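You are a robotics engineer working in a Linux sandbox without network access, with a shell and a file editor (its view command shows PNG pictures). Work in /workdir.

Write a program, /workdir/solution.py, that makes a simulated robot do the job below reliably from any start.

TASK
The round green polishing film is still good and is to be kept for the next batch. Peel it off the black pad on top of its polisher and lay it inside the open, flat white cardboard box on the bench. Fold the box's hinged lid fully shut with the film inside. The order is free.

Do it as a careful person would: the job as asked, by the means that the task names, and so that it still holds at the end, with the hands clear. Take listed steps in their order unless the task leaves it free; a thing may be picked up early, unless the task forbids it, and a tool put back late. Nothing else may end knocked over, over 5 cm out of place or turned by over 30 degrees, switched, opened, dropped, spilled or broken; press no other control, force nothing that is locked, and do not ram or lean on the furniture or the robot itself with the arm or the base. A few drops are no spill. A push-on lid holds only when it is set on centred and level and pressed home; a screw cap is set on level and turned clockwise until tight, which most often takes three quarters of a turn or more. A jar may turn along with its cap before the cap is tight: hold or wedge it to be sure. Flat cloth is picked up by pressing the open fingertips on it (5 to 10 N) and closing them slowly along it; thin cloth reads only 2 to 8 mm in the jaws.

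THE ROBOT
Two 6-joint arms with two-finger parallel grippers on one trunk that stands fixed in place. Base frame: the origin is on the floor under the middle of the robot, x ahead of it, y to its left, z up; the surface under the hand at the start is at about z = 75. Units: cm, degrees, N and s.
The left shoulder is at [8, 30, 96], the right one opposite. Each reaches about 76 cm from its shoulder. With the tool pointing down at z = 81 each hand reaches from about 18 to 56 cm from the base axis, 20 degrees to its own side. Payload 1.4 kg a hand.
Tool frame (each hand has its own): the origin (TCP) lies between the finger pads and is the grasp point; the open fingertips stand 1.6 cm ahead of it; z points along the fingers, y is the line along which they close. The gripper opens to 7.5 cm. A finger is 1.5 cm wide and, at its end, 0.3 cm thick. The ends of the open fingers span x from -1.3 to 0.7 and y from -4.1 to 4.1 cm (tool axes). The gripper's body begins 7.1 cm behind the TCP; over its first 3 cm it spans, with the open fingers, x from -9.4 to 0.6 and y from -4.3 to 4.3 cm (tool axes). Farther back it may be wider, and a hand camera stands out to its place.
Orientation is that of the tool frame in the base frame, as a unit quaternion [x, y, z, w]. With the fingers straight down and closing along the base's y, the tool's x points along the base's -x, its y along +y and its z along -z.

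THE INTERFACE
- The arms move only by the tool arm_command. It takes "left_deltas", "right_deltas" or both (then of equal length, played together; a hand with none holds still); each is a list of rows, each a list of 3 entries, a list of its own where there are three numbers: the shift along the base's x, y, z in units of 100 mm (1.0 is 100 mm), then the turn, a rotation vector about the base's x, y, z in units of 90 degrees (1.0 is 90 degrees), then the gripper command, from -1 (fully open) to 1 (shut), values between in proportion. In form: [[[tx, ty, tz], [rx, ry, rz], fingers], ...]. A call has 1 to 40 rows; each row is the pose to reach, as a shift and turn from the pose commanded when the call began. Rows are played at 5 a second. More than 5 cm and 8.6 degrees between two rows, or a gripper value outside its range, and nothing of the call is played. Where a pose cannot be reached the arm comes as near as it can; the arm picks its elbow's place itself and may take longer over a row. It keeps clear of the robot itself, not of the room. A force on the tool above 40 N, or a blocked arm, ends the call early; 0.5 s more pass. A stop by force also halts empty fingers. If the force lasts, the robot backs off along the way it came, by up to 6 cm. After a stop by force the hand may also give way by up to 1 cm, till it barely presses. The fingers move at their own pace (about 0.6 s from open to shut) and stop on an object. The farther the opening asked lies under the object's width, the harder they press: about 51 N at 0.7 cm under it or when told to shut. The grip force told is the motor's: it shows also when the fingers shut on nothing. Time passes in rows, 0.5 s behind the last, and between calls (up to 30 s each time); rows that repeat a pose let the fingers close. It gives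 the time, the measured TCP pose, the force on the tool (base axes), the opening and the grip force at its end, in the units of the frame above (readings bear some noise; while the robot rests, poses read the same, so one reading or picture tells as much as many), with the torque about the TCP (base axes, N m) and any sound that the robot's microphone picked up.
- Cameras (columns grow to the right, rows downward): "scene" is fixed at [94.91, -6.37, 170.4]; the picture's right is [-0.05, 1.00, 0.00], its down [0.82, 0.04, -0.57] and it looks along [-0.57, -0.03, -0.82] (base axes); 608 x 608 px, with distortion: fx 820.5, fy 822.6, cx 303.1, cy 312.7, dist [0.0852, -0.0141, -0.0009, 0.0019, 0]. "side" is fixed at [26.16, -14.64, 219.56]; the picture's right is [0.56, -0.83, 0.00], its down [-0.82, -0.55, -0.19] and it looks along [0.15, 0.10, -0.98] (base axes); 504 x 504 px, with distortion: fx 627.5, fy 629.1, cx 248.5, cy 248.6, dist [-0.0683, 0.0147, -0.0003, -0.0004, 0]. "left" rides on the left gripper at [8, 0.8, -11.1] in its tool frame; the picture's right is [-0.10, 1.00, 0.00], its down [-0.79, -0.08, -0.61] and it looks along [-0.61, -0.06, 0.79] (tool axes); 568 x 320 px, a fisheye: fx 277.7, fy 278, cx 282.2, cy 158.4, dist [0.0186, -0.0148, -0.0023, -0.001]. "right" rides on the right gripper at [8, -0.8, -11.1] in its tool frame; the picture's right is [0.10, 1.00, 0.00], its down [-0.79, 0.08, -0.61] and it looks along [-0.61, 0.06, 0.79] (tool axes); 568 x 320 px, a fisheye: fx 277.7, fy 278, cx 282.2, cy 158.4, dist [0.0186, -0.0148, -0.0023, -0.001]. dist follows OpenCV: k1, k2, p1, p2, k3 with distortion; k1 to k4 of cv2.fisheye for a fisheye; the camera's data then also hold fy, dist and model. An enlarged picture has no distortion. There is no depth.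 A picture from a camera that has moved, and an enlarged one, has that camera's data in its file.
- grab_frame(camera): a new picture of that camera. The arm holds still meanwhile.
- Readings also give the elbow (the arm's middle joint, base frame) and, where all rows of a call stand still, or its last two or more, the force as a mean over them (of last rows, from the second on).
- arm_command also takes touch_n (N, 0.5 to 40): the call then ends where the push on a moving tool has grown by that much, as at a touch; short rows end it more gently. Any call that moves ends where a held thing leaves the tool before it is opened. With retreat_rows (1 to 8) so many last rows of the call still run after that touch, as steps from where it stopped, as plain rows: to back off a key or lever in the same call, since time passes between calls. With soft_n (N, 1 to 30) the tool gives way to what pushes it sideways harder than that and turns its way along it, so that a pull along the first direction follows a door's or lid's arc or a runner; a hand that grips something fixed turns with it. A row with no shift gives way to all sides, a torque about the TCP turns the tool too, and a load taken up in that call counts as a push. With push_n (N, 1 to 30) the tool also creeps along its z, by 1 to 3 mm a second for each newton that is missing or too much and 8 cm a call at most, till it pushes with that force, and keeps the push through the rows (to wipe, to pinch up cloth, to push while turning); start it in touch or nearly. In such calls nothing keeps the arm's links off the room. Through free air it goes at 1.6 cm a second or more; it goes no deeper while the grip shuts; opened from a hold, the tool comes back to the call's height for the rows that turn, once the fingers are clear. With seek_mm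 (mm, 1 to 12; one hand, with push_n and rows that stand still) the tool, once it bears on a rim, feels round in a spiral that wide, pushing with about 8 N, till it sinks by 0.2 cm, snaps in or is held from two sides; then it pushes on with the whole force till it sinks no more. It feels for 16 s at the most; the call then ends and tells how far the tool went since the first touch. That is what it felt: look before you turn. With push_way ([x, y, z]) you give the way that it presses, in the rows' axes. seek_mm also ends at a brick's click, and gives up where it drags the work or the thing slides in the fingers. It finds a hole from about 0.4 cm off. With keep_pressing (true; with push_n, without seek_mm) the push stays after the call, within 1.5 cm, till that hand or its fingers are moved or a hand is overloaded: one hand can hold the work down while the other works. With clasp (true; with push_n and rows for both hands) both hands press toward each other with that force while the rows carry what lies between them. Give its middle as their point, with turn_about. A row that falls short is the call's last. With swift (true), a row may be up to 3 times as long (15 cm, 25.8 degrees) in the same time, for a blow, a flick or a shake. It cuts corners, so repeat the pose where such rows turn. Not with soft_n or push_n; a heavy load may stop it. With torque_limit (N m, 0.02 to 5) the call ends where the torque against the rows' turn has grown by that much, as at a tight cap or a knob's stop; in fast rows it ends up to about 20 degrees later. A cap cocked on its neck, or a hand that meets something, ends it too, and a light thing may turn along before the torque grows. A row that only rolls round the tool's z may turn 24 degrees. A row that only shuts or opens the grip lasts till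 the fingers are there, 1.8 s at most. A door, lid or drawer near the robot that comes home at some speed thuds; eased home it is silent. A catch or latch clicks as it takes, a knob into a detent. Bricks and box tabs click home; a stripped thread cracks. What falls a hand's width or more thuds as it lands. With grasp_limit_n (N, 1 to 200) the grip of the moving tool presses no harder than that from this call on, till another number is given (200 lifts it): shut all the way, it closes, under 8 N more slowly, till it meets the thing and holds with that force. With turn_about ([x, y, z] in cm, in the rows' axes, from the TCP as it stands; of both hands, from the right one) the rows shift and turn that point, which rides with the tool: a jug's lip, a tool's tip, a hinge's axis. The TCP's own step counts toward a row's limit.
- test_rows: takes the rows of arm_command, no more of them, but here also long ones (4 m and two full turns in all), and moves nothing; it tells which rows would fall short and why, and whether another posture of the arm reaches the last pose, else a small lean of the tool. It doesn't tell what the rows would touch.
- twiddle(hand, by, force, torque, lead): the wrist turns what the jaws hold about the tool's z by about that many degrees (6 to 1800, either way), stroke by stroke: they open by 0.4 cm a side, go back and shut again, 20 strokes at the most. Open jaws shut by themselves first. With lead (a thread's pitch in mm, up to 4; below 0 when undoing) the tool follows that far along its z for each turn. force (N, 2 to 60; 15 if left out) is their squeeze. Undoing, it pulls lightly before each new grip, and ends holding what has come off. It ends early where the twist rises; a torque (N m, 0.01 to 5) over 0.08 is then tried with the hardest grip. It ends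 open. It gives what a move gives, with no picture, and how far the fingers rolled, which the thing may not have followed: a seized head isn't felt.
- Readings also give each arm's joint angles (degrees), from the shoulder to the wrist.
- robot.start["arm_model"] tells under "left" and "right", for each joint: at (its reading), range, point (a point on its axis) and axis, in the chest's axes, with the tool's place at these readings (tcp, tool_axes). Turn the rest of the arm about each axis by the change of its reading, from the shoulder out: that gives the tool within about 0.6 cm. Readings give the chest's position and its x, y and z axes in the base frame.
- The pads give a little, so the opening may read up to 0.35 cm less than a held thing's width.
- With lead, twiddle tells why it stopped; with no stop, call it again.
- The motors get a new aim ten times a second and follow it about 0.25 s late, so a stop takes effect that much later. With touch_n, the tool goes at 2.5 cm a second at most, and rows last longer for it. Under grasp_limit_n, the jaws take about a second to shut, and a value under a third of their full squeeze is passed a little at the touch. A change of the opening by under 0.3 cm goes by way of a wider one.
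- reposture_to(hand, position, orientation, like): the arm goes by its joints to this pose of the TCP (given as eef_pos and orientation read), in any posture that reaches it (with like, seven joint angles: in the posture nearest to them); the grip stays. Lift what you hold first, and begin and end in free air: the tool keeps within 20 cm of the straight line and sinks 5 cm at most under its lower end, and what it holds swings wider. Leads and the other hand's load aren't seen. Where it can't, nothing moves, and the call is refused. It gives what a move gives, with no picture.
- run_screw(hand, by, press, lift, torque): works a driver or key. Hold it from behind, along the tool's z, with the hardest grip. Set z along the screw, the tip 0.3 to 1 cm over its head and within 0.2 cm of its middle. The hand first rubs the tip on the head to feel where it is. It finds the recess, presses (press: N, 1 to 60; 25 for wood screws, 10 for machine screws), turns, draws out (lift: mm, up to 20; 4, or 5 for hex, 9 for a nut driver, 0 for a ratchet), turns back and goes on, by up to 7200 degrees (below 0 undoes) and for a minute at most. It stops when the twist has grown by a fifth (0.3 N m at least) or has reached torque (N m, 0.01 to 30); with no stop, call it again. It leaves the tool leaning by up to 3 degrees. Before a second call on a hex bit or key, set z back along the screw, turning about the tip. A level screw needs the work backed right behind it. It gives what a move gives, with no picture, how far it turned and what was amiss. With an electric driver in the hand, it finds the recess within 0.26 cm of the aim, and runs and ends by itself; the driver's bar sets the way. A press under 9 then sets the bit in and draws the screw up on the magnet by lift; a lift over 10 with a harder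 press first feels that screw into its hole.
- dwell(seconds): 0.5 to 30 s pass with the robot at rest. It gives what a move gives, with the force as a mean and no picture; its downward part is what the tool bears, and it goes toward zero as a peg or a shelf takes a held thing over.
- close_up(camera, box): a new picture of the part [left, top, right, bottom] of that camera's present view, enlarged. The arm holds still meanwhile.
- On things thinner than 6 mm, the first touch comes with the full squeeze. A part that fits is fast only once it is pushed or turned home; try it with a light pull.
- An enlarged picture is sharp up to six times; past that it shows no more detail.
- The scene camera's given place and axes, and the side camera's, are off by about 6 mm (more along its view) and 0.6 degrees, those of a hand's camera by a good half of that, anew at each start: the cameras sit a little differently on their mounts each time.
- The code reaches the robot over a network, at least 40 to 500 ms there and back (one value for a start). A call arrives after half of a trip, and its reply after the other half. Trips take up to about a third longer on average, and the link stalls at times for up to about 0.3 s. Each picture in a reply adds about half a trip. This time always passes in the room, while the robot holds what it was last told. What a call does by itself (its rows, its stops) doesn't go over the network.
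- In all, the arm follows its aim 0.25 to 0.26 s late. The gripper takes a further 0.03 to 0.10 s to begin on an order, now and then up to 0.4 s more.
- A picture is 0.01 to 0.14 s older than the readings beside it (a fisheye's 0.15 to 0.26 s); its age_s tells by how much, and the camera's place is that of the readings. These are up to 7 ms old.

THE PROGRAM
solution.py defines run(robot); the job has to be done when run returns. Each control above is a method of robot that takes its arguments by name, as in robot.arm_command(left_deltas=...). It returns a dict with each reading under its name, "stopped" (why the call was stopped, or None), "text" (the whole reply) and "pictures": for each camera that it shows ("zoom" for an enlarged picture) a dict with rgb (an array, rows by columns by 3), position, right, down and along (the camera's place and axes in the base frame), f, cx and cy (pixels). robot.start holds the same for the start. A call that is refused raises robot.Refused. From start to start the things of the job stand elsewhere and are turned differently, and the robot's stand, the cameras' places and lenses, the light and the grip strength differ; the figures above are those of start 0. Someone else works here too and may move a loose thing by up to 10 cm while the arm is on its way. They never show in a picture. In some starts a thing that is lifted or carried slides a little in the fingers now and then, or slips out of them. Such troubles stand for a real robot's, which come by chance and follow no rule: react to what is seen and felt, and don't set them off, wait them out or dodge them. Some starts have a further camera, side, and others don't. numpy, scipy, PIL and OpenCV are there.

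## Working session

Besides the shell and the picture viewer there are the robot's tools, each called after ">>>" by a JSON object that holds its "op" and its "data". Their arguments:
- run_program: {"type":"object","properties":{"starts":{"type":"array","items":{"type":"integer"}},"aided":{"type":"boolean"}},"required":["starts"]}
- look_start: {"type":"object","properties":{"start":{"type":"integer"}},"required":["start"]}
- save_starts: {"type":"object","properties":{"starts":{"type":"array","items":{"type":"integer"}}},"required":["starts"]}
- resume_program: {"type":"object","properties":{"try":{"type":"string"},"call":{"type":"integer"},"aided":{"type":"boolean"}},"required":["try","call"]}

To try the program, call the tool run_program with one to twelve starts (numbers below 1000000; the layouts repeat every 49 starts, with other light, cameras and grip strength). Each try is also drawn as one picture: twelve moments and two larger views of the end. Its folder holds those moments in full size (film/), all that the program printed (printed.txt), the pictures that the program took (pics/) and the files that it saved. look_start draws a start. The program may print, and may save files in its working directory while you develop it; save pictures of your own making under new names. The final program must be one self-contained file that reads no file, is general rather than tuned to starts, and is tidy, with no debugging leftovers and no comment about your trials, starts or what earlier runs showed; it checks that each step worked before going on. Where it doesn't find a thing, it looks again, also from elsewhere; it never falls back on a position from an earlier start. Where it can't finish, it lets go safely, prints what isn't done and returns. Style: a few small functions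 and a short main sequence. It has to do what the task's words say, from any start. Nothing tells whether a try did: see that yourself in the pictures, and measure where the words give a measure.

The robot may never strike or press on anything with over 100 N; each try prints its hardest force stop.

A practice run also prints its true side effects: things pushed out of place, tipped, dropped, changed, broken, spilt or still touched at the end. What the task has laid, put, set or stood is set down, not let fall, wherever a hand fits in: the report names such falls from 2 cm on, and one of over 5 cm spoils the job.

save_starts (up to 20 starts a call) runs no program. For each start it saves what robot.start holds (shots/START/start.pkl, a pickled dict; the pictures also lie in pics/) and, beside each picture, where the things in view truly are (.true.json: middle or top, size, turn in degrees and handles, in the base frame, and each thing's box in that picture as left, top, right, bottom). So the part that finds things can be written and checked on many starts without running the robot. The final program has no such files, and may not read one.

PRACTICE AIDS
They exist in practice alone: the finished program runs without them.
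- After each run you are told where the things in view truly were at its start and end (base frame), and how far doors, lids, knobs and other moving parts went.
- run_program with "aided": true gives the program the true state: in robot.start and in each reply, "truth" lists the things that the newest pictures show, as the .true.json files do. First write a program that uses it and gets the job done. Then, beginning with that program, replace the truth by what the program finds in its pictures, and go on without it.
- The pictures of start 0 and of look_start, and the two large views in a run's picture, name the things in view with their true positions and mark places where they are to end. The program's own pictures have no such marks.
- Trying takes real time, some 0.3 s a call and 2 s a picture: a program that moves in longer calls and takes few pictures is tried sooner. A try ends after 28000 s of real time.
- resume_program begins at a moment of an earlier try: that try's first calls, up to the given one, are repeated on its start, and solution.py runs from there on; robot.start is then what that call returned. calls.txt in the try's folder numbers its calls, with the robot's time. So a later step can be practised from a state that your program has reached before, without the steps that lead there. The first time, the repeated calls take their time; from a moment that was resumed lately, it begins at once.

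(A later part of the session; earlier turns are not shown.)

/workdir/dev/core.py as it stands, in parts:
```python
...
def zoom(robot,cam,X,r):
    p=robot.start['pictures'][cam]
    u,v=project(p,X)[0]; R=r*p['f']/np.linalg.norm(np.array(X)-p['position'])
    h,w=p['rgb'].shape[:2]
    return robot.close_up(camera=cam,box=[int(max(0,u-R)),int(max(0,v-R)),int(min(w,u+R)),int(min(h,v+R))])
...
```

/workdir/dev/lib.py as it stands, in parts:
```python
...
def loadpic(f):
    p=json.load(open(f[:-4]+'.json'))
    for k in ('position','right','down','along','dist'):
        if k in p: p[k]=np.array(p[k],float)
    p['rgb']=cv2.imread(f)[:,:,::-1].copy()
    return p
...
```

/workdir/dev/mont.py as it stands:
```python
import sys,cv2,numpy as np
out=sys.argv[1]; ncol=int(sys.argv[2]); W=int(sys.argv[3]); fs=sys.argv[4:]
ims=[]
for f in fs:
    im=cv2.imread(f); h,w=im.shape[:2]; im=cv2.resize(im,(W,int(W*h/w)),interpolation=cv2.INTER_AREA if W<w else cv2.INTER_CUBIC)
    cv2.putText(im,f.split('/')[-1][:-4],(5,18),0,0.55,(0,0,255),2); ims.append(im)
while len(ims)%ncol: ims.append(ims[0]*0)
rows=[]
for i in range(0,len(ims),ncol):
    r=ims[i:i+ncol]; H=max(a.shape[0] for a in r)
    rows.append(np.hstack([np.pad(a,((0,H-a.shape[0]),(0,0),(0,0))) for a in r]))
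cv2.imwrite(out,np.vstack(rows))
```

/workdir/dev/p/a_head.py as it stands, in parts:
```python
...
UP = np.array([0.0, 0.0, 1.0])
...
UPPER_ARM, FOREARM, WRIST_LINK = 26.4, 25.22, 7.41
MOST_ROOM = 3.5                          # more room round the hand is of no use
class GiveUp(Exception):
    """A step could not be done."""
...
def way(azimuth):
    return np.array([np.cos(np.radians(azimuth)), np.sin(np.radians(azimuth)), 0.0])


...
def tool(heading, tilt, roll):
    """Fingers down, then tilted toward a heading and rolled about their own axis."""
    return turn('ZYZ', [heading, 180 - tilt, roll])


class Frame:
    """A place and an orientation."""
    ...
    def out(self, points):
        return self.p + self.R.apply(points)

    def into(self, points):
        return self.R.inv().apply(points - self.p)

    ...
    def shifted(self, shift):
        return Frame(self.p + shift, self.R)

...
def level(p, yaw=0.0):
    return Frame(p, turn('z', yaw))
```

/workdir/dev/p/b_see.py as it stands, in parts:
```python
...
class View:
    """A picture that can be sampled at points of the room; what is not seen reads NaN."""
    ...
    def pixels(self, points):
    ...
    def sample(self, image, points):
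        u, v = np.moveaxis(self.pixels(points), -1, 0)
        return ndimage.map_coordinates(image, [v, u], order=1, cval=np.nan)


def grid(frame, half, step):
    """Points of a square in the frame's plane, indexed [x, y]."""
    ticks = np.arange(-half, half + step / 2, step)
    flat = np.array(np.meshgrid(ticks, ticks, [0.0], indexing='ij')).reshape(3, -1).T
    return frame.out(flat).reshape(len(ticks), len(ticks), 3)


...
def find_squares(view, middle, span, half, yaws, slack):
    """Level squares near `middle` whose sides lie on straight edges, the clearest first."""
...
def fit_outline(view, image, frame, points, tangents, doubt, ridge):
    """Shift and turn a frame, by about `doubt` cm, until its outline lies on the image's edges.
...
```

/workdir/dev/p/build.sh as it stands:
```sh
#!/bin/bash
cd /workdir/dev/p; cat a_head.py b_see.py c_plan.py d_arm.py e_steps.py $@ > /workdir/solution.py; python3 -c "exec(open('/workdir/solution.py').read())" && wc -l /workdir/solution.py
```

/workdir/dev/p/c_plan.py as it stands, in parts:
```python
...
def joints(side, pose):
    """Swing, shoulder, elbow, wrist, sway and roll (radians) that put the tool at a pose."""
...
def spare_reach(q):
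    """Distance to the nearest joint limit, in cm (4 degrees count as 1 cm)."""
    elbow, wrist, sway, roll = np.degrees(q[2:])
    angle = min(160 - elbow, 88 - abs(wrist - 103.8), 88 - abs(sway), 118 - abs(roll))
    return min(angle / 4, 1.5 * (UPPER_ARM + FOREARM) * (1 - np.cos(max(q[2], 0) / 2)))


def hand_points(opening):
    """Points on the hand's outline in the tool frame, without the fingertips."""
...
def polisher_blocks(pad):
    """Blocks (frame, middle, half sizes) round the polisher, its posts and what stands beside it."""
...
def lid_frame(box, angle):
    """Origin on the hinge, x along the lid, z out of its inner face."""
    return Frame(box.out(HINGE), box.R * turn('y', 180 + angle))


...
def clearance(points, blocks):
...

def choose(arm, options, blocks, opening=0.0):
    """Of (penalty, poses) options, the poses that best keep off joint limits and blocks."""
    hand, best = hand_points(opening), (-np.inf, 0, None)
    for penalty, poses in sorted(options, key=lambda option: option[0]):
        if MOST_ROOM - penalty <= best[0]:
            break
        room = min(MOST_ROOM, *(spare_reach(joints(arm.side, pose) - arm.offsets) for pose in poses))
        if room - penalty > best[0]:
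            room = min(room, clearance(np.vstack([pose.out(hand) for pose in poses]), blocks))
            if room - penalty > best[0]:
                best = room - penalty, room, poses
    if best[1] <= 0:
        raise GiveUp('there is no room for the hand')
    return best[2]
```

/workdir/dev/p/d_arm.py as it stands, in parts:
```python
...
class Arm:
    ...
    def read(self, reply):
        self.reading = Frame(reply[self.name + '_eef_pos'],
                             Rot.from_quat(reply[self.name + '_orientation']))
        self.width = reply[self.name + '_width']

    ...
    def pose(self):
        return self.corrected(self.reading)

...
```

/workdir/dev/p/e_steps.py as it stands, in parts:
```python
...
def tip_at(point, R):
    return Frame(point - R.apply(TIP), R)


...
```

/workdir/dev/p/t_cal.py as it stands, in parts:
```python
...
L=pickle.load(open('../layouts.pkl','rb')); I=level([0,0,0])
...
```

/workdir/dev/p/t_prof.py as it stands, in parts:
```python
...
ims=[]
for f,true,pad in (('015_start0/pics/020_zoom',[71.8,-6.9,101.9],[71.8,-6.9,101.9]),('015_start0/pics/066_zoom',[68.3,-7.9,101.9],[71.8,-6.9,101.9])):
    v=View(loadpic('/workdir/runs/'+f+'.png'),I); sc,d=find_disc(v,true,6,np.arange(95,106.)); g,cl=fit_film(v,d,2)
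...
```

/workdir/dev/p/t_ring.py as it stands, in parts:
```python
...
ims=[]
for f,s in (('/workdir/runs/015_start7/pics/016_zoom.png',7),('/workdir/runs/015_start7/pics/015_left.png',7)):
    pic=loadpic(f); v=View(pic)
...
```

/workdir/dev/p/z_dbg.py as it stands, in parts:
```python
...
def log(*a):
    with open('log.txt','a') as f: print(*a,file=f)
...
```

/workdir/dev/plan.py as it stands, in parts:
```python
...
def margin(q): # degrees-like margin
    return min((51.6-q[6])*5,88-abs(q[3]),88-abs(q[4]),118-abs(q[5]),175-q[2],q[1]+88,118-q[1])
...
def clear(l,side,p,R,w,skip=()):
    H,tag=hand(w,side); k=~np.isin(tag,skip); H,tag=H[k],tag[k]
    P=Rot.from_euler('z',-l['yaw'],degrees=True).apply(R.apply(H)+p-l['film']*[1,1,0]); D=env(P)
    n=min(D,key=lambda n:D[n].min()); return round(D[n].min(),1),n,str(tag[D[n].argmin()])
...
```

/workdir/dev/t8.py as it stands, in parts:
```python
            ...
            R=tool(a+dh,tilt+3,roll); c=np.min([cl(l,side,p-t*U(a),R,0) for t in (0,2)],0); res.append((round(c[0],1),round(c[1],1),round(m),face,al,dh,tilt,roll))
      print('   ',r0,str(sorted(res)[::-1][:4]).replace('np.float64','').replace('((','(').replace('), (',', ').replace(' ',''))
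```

```bash
cd /workdir/dev/p
cat > t_plan2.py <<'E'
from t_cal import *
CORNER=np.array([0.7,0,1.6]); seen=set()
for s in range(49):
    l=L[s]; side=1 if l['film'][1]>0 else -1; pad=level(l['film'],l['yaw']); B=polisher_blocks(pad); H=hand_points(0); out=[]
    if s not in (0,5,15,16,19,24,46,21): continue
    for tilt in (66,72,78,82):
      o=[]
      for start in (2,3.3,4.5):
        best=(-9,)
        for face,aslant,skew in product((-90,0,90),(-15,0,15),(-30,-15,0,15,30)):
            inward=pad.yaw+face+aslant; R=tool(inward+skew,tilt,0); w=-way(inward)
            t=Frame(pad.p+start*w-R.apply(CORNER),R); e=t.shifted((7-start)*w); P=[t,e,t.shifted(1.5*UP),t.shifted(8*UP+7*w)]
            el=np.degrees(min(joints(side,p)[2] for p in P))
            r=min(spare_reach(joints(side,p)) for p in P)
            if r>best[0]:
                c=clearance(np.vstack([p.out(H) for p in P]),B)
                if min(r,c)>best[0]: best=(min(r,c),el,c)
        o.append('%2.0f,%.1f'%best[1:] if best[0]>0 else '  -   ')
      out.append('/'.join(o))
    print('%2d'%s,'  |  '.join(out))
E
python3 t_plan2.py
```

```text
 0 27,2.1/30,3.0/36,3.4  |  38,2.9/44,3.4/50,3.4  |  50,2.4/55,3.3/60,3.5  |  56,2.1/61,3.2/65,3.2
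 5 12,0.9/22,1.8/30,2.6  |  26,2.4/33,3.4/40,3.4  |  40,2.4/47,3.3/52,3.5  |  47,2.1/53,3.2/58,3.2
15   -   /21,1.6/30,2.1  |  31,1.9/31,3.0/36,3.4  |  36,2.4/43,3.3/48,3.5  |  44,2.1/50,3.2/55,3.2
16   -   /  -   /26,0.6  |  17,1.4/22,2.4/29,2.6  |  25,2.2/28,2.8/31,3.6  |  37,2.0/39,2.8/41,3.2
19 17,1.4/27,1.3/23,2.5  |  35,1.8/39,2.1/42,2.4  |  27,2.7/34,3.4/40,3.4  |  34,2.5/43,3.2/47,3.2
21 33,3.4/40,3.4/45,3.4  |  48,2.9/53,3.4/57,3.4  |  58,2.4/62,3.3/66,3.5  |  63,2.1/67,3.2/71,3.2
24   -   /  -   /15,1.4  |  18,1.4/25,2.4/32,2.6  |  32,2.2/37,2.8/40,3.6  |  41,2.0/34,3.2/48,3.2
46   -   /  -   /14,0.6  |   8,0.3/15,1.1/23,1.4  |  24,1.7/30,2.2/34,2.5  |  35,1.5/39,2.2/43,2.5
```

```bash
cd /workdir/dev/p; python3 - <<'E'
def sub(f,a,b):
    s=open(f).read(); assert s.count(a)==1,(f,a,s.count(a)); open(f,'w').write(s.replace(a,b))
sub('c_plan.py','''    return min(angle / 4, 1.5 * (UPPER_ARM + FOREARM) * (1 - np.cos(max(q[2], 0) / 2)))''','''    return min(angle / 4, (elbow - 20) / 6)''')
sub('c_plan.py','''"""Distance to the nearest joint limit, in cm (4 degrees count as 1 cm)."""''','''"""How far the joints are from their limits and the elbow from straight, as a length."""''')
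s=open('c_plan.py').read(); i=s.index('def choose(')
s=s[:i]+'''def choose(arm, options, blocks, opening=0.0):
    """Of (penalty, poses) options, the poses that best keep off joint limits and blocks."""
    hand, least, best = hand_points(opening), 25.0, None

    def cramp(room):
        return 6 / np.clip(room, 0.1, MOST_ROOM)

    for penalty, poses in sorted(options, key=lambda option: option[0]):
        if penalty + cramp(MOST_ROOM) >= least:
            break
        room = min(spare_reach(joints(arm.side, pose) - arm.offsets) for pose in poses)
        if penalty + cramp(room) < least:
            room = min(room, clearance(np.vstack([pose.out(hand) for pose in poses]), blocks))
            if penalty + cramp(room) < least:
                least, best = penalty + cramp(room), poses
    if best is None:
        raise GiveUp('there is no room for the hand')
    return best
'''
open('c_plan.py','w').write(s)
E
cat > t_fold.py <<'E'
from t_cal import *
exec(open('e_steps.py').read())
class A: offsets=np.zeros(6)
def plan(arm,pad,box):
    def behind_lid(angle, aside, R, off=0.5): return tip_at(lid_frame(box, angle).out([12.5, aside, -off]), R)
    options=[]
    for heading, tilt, roll, aside in product(range(0, 360, 30), (10, 20, 35, 50, 65), (90, -90, 0), (0, -4, 4)):
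        R = tool(box.yaw + heading, tilt, roll * arm.side)
        arc = [behind_lid(125,aside,R,5.5)]+[behind_lid(angle, aside, R) for angle in range(120, -1, -15)]
        lean = R.apply(UP) - tool(box.yaw + 180, 20, 0).apply(UP)
        options.append((3 * np.linalg.norm(lean) + abs(aside) / 5 + (roll != 90) * 0.4,[arc[0].shifted(8 * UP), *arc],(heading,tilt,roll,aside)))
    try: r=choose(arm,[o[:2] for o in options],polisher_blocks(pad))
    except GiveUp: return 'none'
    o=[o for o in options if o[1] is r][0]
    return '%s pen %.1f reach %.1f clear %.1f'%(o[2],o[0],min(spare_reach(joints(arm.side,p)) for p in r),clearance(np.vstack([p.out(hand_points(0)) for p in r]),polisher_blocks(pad)))
def job(s):
    l=L[s]; side=1 if l['film'][1]>0 else -1; pad=level(l['film'],l['yaw']); box=level([*l['box'][:2],75],l['hinge']); o=[]
    for sd in (side,-side):
        a=A(); a.side=sd; o.append(plan(a,pad,box))
    return '%2d box %3.0f %3.0f d %2.0f in pad %3.0f %3.0f hinge %4.0f | %s | %s'%(s,*box.p[:2],np.hypot(box.p[0]-6,box.p[1]-30*side),*pad.into(box.p)[:2],(l['hinge']-l['yaw']+180)%360-180,*o)
import multiprocessing as mp
with mp.Pool(2) as p: print('\n'.join(p.map(job,range(49))))
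E
time python3 t_fold.py
```

```text
 0 box  45 -15 d 41 in pad -27  -8 hinge   79 | (300, 35, 90, 0) pen 2.4 reach 7.4 clear 3.5 | (240, 35, 90, 0) pen 1.5 reach 3.7 clear 3.5
 1 box  39   1 d 44 in pad -28  -8 hinge  -97 | (60, 35, 90, 0) pen 2.4 reach 4.9 clear 3.5 | (180, 20, 0, 0) pen 0.4 reach 6.8 clear 3.7
 2 box  42 -11 d 40 in pad -30  -4 hinge -175 | (180, 20, 90, 0) pen 0.0 reach 8.4 clear 4.3 | (150, 35, 90, 0) pen 1.0 reach 6.9 clear 3.5
 3 box  43   1 d 48 in pad -29   8 hinge  101 | (300, 35, 90, 0) pen 2.4 reach 3.4 clear 3.5 | (180, 20, 0, 0) pen 0.4 reach 5.5 clear 4.2
 4 box  42  -3 d 45 in pad -30   4 hinge  104 | (300, 20, -90, 0) pen 2.2 reach 4.0 clear 3.3 | (180, 20, 0, 0) pen 0.4 reach 4.1 clear 4.7
 5 box  43  -2 d 49 in pad -29  -5 hinge  -92 | (60, 35, -90, 0) pen 2.8 reach 2.4 clear 3.5 | (180, 20, 0, 0) pen 0.4 reach 6.0 clear 4.7
 6 box  43 -18 d 39 in pad -29 -11 hinge  178 | (180, 20, 90, 0) pen 0.0 reach 7.4 clear 3.7 | (150, 35, 90, -4) pen 1.8 reach 5.2 clear 3.5
 7 box  31   5 d 36 in pad -30   2 hinge  -88 | (60, 20, 90, 0) pen 1.8 reach 3.1 clear 4.3 | (180, 20, 0, 0) pen 0.4 reach 8.0 clear 4.7
 8 box  42 -14 d 40 in pad -29  -8 hinge -180 | (180, 20, 90, 0) pen 0.0 reach 8.3 clear 4.3 | (150, 35, 90, 0) pen 1.0 reach 4.8 clear 3.5
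 9 box  38 -19 d 33 in pad -29  -7 hinge  178 | (180, 20, 90, 0) pen 0.0 reach 5.9 clear 4.0 | (150, 35, 90, 0) pen 1.0 reach 3.8 clear 3.5
10 box  44  10 d 42 in pad -29  -1 hinge -118 | (30, 35, 0, 0) pen 3.1 reach 3.9 clear 3.4 | (120, 20, 90, 0) pen 1.0 reach 3.2 clear 4.3
11 box  41  -1 d 45 in pad -31   6 hinge   83 | (330, 35, 90, 0) pen 2.7 reach 3.2 clear 3.5 | (180, 20, 0, 0) pen 0.4 reach 5.0 clear 4.7
12 box  45 -10 d 43 in pad -27  -4 hinge  175 | (180, 35, 90, 0) pen 0.8 reach 10.6 clear 3.5 | (180, 35, 90, -4) pen 1.6 reach 4.3 clear 3.5
13 box  44   6 d 45 in pad -28   3 hinge  173 | (180, 20, 90, 0) pen 0.0 reach 8.3 clear 3.1 | (180, 35, 90, 0) pen 0.8 reach 3.3 clear 3.5
14 box  42 -15 d 39 in pad -30  -8 hinge  114 | (240, 10, 90, 0) pen 0.9 reach 3.5 clear 4.8 | (210, 35, 90, 0) pen 1.0 reach 3.5 clear 3.5
15 box  43 -10 d 42 in pad -29  -8 hinge   63 | (330, 35, 90, 0) pen 2.7 reach 5.9 clear 2.5 | (270, 20, 90, 4) pen 2.3 reach 5.5 clear 4.3
16 box  54   4 d 55 in pad -31   1 hinge -174 | (120, 35, 90, 0) pen 1.5 reach 3.4 clear 2.1 | (150, 35, -90, 0) pen 1.4 reach 4.1 clear 3.5
17 box  38 -15 d 36 in pad -28  -8 hinge  -92 | (180, 20, 0, 0) pen 0.4 reach 4.6 clear 4.7 | (30, 50, -90, -4) pen 4.5 reach 3.1 clear 2.6
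18 box  42  -0 d 47 in pad -30   7 hinge  108 | (300, 35, 90, 0) pen 2.4 reach 4.5 clear 3.5 | (180, 20, 0, 0) pen 0.4 reach 5.5 clear 4.0
19 box  59  -1 d 60 in pad -29   7 hinge  169 | (240, 50, 90, 4) pen 3.0 reach 4.3 clear 2.6 | (210, 35, -90, 4) pen 2.2 reach 4.1 clear 3.5
20 box  44 -12 d 42 in pad -28  -5 hinge -179 | (180, 20, 90, 0) pen 0.0 reach 9.3 clear 2.9 | (150, 35, 90, 0) pen 1.0 reach 5.6 clear 3.5
21 box  38   8 d 50 in pad -29  10 hinge   97 | (330, 35, 90, 4) pen 3.5 reach 3.4 clear 3.5 | (180, 20, 0, 0) pen 0.4 reach 6.6 clear 4.7
22 box  43 -24 d 37 in pad -29   5 hinge -174 | (180, 20, 90, 0) pen 0.0 reach 6.3 clear 4.3 | (150, 50, 90, 0) pen 1.7 reach 3.2 clear 2.6
23 box  39  -4 d 47 in pad -28  -7 hinge  -74 | (30, 35, -90, -4) pen 3.9 reach 3.4 clear 3.5 | (90, 20, 90, 0) pen 1.5 reach 7.9 clear 4.1
24 box  54  -1 d 57 in pad -30   3 hinge -123 | (30, 50, -90, -4) pen 4.5 reach 2.2 clear 2.2 | (120, 35, -90, 0) pen 1.9 reach 6.6 clear 3.5
25 box  44  -2 d 47 in pad -28   5 hinge   83 | (330, 35, 90, 4) pen 3.5 reach 3.3 clear 3.5 | (240, 10, 90, 0) pen 0.9 reach 3.5 clear 3.9
26 box  43   2 d 49 in pad -29   4 hinge  120 | (270, 35, 90, 0) pen 2.0 reach 4.7 clear 3.5 | (210, 20, 90, 0) pen 0.5 reach 7.5 clear 4.3
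27 box  38   6 d 40 in pad -29   3 hinge -113 | (90, 20, 90, 0) pen 1.5 reach 5.3 clear 4.3 | (150, 20, 90, 0) pen 0.5 reach 6.7 clear 4.3
28 box  42  12 d 40 in pad -30   9 hinge   94 | (180, 20, 0, 0) pen 0.4 reach 4.9 clear 4.7 | (330, 50, 90, 4) pen 4.1 reach 3.7 clear 2.6
29 box  35  -1 d 41 in pad -32   1 hinge  -90 | (180, 20, 0, 0) pen 0.4 reach 7.1 clear 4.7 | (30, 35, 90, 0) pen 2.7 reach 3.4 clear 3.5
30 box  40   6 d 50 in pad -31   8 hinge  -88 | (180, 20, 0, 0) pen 0.4 reach 3.1 clear 4.7 | (60, 35, 90, 0) pen 2.4 reach 5.9 clear 3.5
31 box  45  -4 d 47 in pad -27   3 hinge   94 | (300, 35, 90, 0) pen 2.4 reach 4.3 clear 3.5 | (240, 20, 90, 0) pen 1.0 reach 4.5 clear 4.3
32 box  42  11 d 40 in pad -30  -2 hinge  161 | (180, 20, 90, 0) pen 0.0 reach 5.3 clear 4.3 | (210, 35, 0, 0) pen 1.4 reach 3.9 clear 3.3
33 box  42 -15 d 39 in pad -30  -8 hinge -176 | (180, 20, 90, 0) pen 0.0 reach 7.2 clear 4.3 | (150, 35, 90, 0) pen 1.0 reach 4.5 clear 3.5
34 box  44  -5 d 45 in pad -28   2 hinge   90 | (300, 35, 90, 0) pen 2.4 reach 4.9 clear 3.5 | (240, 20, 90, 0) pen 1.0 reach 4.7 clear 4.3
35 box  38  -3 d 42 in pad -29   9 hinge   78 | (330, 35, 90, 0) pen 2.7 reach 5.2 clear 3.5 | (240, 10, 90, 0) pen 0.9 reach 3.6 clear 4.8
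36 box  42   1 d 47 in pad -30  -2 hinge   92 | (180, 20, 0, 0) pen 0.4 reach 5.9 clear 4.7 | (330, 35, -90, 0) pen 3.1 reach 3.4 clear 3.5
37 box  42   8 d 42 in pad -30   5 hinge  -81 | (60, 35, 90, 0) pen 2.4 reach 5.1 clear 3.5 | (120, 20, 90, 0) pen 1.0 reach 4.7 clear 4.3
38 box  44 -10 d 43 in pad -28  -3 hinge -165 | (180, 20, 90, 0) pen 0.0 reach 7.4 clear 3.5 | (150, 35, 90, 0) pen 1.0 reach 5.7 clear 3.5
39 box  42  -7 d 43 in pad -29  -0 hinge -102 | (180, 20, 0, 0) pen 0.4 reach 7.0 clear 4.5 | (60, 50, 90, 0) pen 3.1 reach 4.6 clear 2.6
40 box  41   2 d 48 in pad -31   9 hinge  -91 | (180, 20, 0, 0) pen 0.4 reach 4.9 clear 4.7 | (60, 35, 90, 0) pen 2.4 reach 3.8 clear 3.5
41 box  42   0 d 46 in pad -30  -3 hinge   67 | (270, 20, 90, 0) pen 1.5 reach 6.8 clear 4.1 | (330, 50, 90, 0) pen 3.3 reach 5.8 clear 2.6
42 box  43 -18 d 39 in pad -29 -12 hinge  108 | (240, 10, 90, 0) pen 0.9 reach 3.8 clear 4.4 | (210, 35, -90, 0) pen 1.4 reach 2.9 clear 3.5
43 box  42  -4 d 50 in pad -30  -7 hinge  -97 | (60, 35, -90, 0) pen 2.8 reach 3.0 clear 3.5 | (180, 20, 0, 0) pen 0.4 reach 6.7 clear 4.7
44 box  43 -23 d 38 in pad -29  -6 hinge  163 | (210, 20, 90, 0) pen 0.5 reach 5.9 clear 4.1 | (150, 50, 90, 0) pen 1.7 reach 3.2 clear 2.6
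45 box  33  11 d 33 in pad -29   8 hinge   81 | (180, 20, 0, 0) pen 0.4 reach 3.7 clear 2.9 | (330, 50, 90, 0) pen 3.3 reach 3.1 clear 2.6
46 box  59   9 d 57 in pad -29  -4 hinge  170 | (150, 35, 90, 0) pen 1.0 reach 4.5 clear 2.3 | (210, 50, 90, 0) pen 1.7 reach 1.5 clear 2.6
47 box  32  -3 d 42 in pad -30  -6 hinge  -67 | (30, 35, 90, 0) pen 2.7 reach 2.0 clear 3.5 | (90, 20, 90, 0) pen 1.5 reach 7.2 clear 4.0
48 box  31  -8 d 33 in pad -31  -1 hinge   88 | (300, 20, 90, 0) pen 1.8 reach 6.0 clear 4.3 | (180, 20, 0, 0) pen 0.4 reach 6.6 clear 4.7
real	0m43.750s
user	1m17.360s
sys	0m0.279s
```

```bash
cd /workdir/dev; grep -n "^def \|^[A-Z]* *=" plan.py; sed -n '/^def obstacles/,/^def [a-z]*(/p;/^def clear/,/^def [a-z]*(/p' plan.py | head -60
```

```text
4:def tool(yaw,tilt,roll=0):
6:def ik(side,p,R):
17:def margin(q): # degrees-like margin
19:def hand(w,side):
30:def seg(P,a,b):
32:def cyl(P,c,r,z):
35:def bx(P,c,h):
37:def env(P):
48:def layouts():
56:def clear(l,side,p,R,w,skip=()):
60:def U(y): return np.array([np.cos(np.radians(y)),np.sin(np.radians(y)),0])
61:def liddist(l,P,ang=125):
def clear(l,side,p,R,w,skip=()):
    H,tag=hand(w,side); k=~np.isin(tag,skip); H,tag=H[k],tag[k]
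    P=Rot.from_euler('z',-l['yaw'],degrees=True).apply(R.apply(H)+p-l['film']*[1,1,0]); D=env(P)
    n=min(D,key=lambda n:D[n].min()); return round(D[n].min(),1),n,str(tag[D[n].argmin()])
def U(y): return np.array([np.cos(np.radians(y)),np.sin(np.radians(y)),0])
def liddist(l,P,ang=125):
```

```bash
cd /workdir/dev; sed -n 37,47p plan.py; cd p; cat > t_rest.py <<'E'
from t_cal import *
import plan
for rad,az,z,tilt in ((25,0,101,20),(25,35,101,20),(20,25,101,20),(18,25,104,20),(18,15,104,20),(20,20,108,30),(18,0,104,20)):
    o=[]
    for side in (1,-1):
        P=Frame([6,30*side,z]+rad*way(az*side),tool(az*side,tilt,0)); q=joints(side,P)
        r=sorted((plan.clear(L[s],side,P.p,P.R,0),s) for s in range(49))
        o.append((np.degrees(q).round(),[(float(a[0]),a[1],b) for a,b in r[:3]]))
    print(rad,az,z,tilt,o)
for s in (10,16,19,22,24,46):
    for side in (1,-1):
        print(s,side,[plan.clear(L[s],side,np.array([6,30*side,113])+36*way(h),tool(h,62,90*side),0)[:2] for h in (0,-20*side,-30*side)])
E
python3 t_rest.py | sed 's/np.float64//g; s/array//g'
```

```text
def env(P):
    """P in polisher frame (film centre origin, z absolute)"""
    D={}
    posts=[(-10.2,-9.6),(-10,9.2),(8.6,-9.8),(8.8,9)]
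    D['post']=np.min([np.minimum(cyl(P,c,1.7,103),cyl(P,c,1.3,107.3)) for c in posts],0)
    D['lever']=np.min([seg(P,(-10.2,-9.6,104),(-9.7,-14.3,105.1))-.9,seg(P,(-10,9.2,104),(-11.4,13.6,105.1))-.9]+[seg(P,(*c,102.7),(c[0]*.78,c[1]*.78,102.7))-.45 for c in posts],0)
    slope=(P[:,0]+12.7)*-.91+(P[:,2]-94)*.43
    D['body']=np.maximum(bx(P,[-3.5,-.2,86.75],[14.7,11.9,11.75]),np.minimum(slope,-12.7-P[:,0]))
    D['platen']=np.minimum(cyl(P,(0,0),7.4,101.3),cyl(P,(-.7,-.3),9.1,99.8))
    D['bottle']=cyl(P,(-15.5,18.6),2.8,91); D['tub']=bx(P,[-20.8,-31.6,80],[6.5,8,5])
    return D
25 0 101 20 [(([  0., 103.,  96., 168.,   0.,   0.]), [(8.4, 'lever', 10), (15.9, 'lever', 7), (15.9, 'lever', 45)]), (([  0., 103.,  96., 168.,   0.,   0.]), [(14.3, 'tub', 19), (14.7, 'body', 22), (14.7, 'tub', 7)])]
25 35 101 20 [(([ 35., 103.,  96., 168.,   0.,   0.]), [(15.4, 'bottle', 10), (26.1, 'bottle', 46), (28.2, 'bottle', 7)]), (([-35., 103.,  96., 168.,   0.,   0.]), [(11.5, 'body', 22), (15.4, 'tub', 19), (16.3, 'tub', 48)])]
20 25 101 20 [(([ 25., 114., 103., 171.,   0.,   0.]), [(14.2, 'lever', 10), (25.7, 'bottle', 7), (25.7, 'bottle', 45)]), (([-25., 114., 103., 171.,   0.,   0.]), [(14.4, 'body', 22), (14.7, 'tub', 19), (17.3, 'tub', 48)])]
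18 25 104 20 [(([ 25., 117.,  97., 180.,   0.,   0.]), [(16.9, 'lever', 10), (27.7, 'bottle', 7), (27.7, 'bottle', 45)]), (([-25., 117.,  97., 180.,   0.,   0.]), [(17.8, 'body', 22), (17.9, 'tub', 19), (20.8, 'tub', 48)])]
18 15 104 20 [(([ 15., 117.,  97., 180.,   0.,  -0.]), [(16.0, 'lever', 10), (25.3, 'bottle', 7), (25.3, 'bottle', 45)]), (([-15., 117.,  97., 180.,   0.,   0.]), [(17.7, 'tub', 19), (17.8, 'body', 22), (20.3, 'tub', 7)])]
20 20 108 30 [(([ 20., 118.,  90., 178.,   0.,   0.]), [(18.3, 'lever', 10), (27.6, 'bottle', 7), (27.6, 'bottle', 45)]), (([-20., 118.,  90., 178.,   0.,   0.]), [(18.4, 'body', 22), (21.4, 'tub', 19), (23.3, 'tub', 7)])]
18 0 104 20 [(([  0., 117.,  97., 180.,   0.,   0.]), [(16.1, 'lever', 10), (22.7, 'lever', 7), (22.7, 'lever', 45)]), (([  0., 117.,  97., 180.,   0.,   0.]), [(18.3, 'tub', 19), (20.0, 'body', 22), (20.0, 'tub', 7)])]
10 1 [((6.6), 'post'), ((15.0), 'post'), ((17.3), 'lever')]
10 -1 [((40.0), 'tub'), ((35.4), 'tub'), ((34.6), 'body')]
16 1 [((16.7), 'lever'), ((19.9), 'body'), ((23.4), 'body')]
16 -1 [((44.8), 'tub'), ((41.7), 'body'), ((39.6), 'body')]
19 1 [((46.9), 'body'), ((41.7), 'body'), ((39.6), 'body')]
19 -1 [((14.6), 'lever'), ((18.5), 'body'), ((23.3), 'body')]
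22 1 [((54.6), 'body'), ((48.2), 'body'), ((44.6), 'body')]
22 -1 [((14.9), 'body'), ((22.2), 'body'), ((25.1), 'body')]
24 1 [((19.1), 'lever'), ((18.4), 'lever'), ((21.9), 'body')]
24 -1 [((42.4), 'body'), ((36.7), 'body'), ((34.6), 'body')]
46 1 [((16.6), 'lever'), ((22.2), 'body'), ((28.1), 'lever')]
46 -1 [((48.1), 'tub'), ((44.7), 'tub'), ((44.6), 'body')]
```

```bash
cd /workdir/dev/p; cat > t_shut.py <<'E'
from t_cal import *
import re
def fit_lid(view, frame, doubt, image):
    normals = np.repeat([way(azimuth) for azimuth in range(0, 360, 90)], 12, axis=0)
    tangents = np.cross(UP, normals)
    points = 7.05 * normals + np.tile(np.linspace(-6, 6, 12), 4)[:, None] * tangents
    return fit_outline(view, image, frame, points, tangents * 0.5, doubt, False)
ims=[]
for r in ('015_start0','015_start7','016_start0','016_start13','016_start16','016_start19'):
    f=sorted(glob.glob(f'/workdir/runs/{r}/pics/*zoom.png'))[-1]; pic=loadpic(f); v=View(pic,I)
    t=open(f'/workdir/runs/{r}/log.txt').read().strip().split('\n')[-1]; m=re.search(r'box (\[.*?\]).*hinge (\S+) lid (\S+)',t); c=eval(m[1]); box=level([c[0],c[1],75],float(m[2]))
    top=find_squares(v,box.out(1.5*UP),5,7.0,box.yaw+np.arange(-15,16,3),0.4)[0]
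    im=pic['rgb'][:,:,::-1].copy(); o=[]
    for image,col in ((np.where(np.isfinite(v.grey),pic['rgb'][...,2],np.nan).astype(np.float32),(0,0,255)),(v.grey,(0,160,0))):
        lid,clear=fit_lid(v,top,1.5,image); o.append('%s tilt %s clear %s'%(lid.p,np.degrees(lid.R.inv().apply(UP)[:2]).round(1),clear.reshape(4,-1).mean(1)))
        cv2.polylines(im,[v.pixels(lid.out(np.array([[1,1,0],[1,-1,0],[-1,-1,0],[-1,1,0]])*7.05)).round().astype(np.int32)],True,col,1)
    g=v.sample(v.green,grid(top,8,.25)); print(r,m[3],top.p,o,np.nanmedian(g),np.nanpercentile(g,99.5))
    cv2.imwrite(f'/tmp/{r}.png',im); ims.append(f'/tmp/{r}.png')
import os; os.system('python3 ../mont.py ../m.png 3 520 '+' '.join(ims))
E
python3 t_shut.py
```

```text
015_start0 -0.0 [ 42.52 -19.94  76.5 ] ['[ 42.71 -18.93  74.34] tilt [-4.5  4.8] clear [0.48 0.75 0.78 0.83]', '[ 42.7  -18.94  74.33] tilt [-5.1  4.8] clear [0.12 0.67 0.78 0.82]'] 0.98427373 3.7770731
015_start7 0.4 [31.4  5.5 76.5] ['[31.56  5.74 77.16] tilt [ 1.1 -0.2] clear [0.6  0.84 0.79 0.87]', '[31.54  5.77 77.2 ] tilt [0.5 0.1] clear [0.25 0.83 0.79 0.85]'] 2.0099728 4.6289186
016_start0 -0.0 [ 43.03 -18.09  76.5 ] ['[ 43.26 -16.92  74.21] tilt [-4.2  5.1] clear [0.48 0.79 0.79 0.84]', '[ 43.24 -16.93  74.2 ] tilt [-4.9  4.7] clear [0.12 0.71 0.79 0.82]'] 0.98868346 4.2054343
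016_start13 -0.0 [43.39  7.44 76.5 ] ['[43.61  6.17 74.81] tilt [4.2 0.7] clear [0.75 0.7  0.81 0.79]', '[43.6   6.17 74.82] tilt [3.7 0.4] clear [0.54 0.65 0.81 0.73]'] -1.602896 2.691851
016_start16 -0.0 [54.86  3.18 76.5 ] ['[54.93  3.26 76.59] tilt [1.2 1.6] clear [0.83 0.69 0.84 0.84]', '[54.94  3.24 76.55] tilt [1.4 1.6] clear [0.76 0.63 0.85 0.81]'] -0.016431738 7.862178
016_start19 2.0 [66.07 -0.86 76.5 ] ['[65.61 -1.51 77.3 ] tilt [-1.7 -0. ] clear [0.73 0.69 0.18 0.53]', '[65.59 -1.54 77.35] tilt [-1.7  0. ] clear [0.81 0.68 0.19 0.51]'] -0.92806894 1.2203872
```

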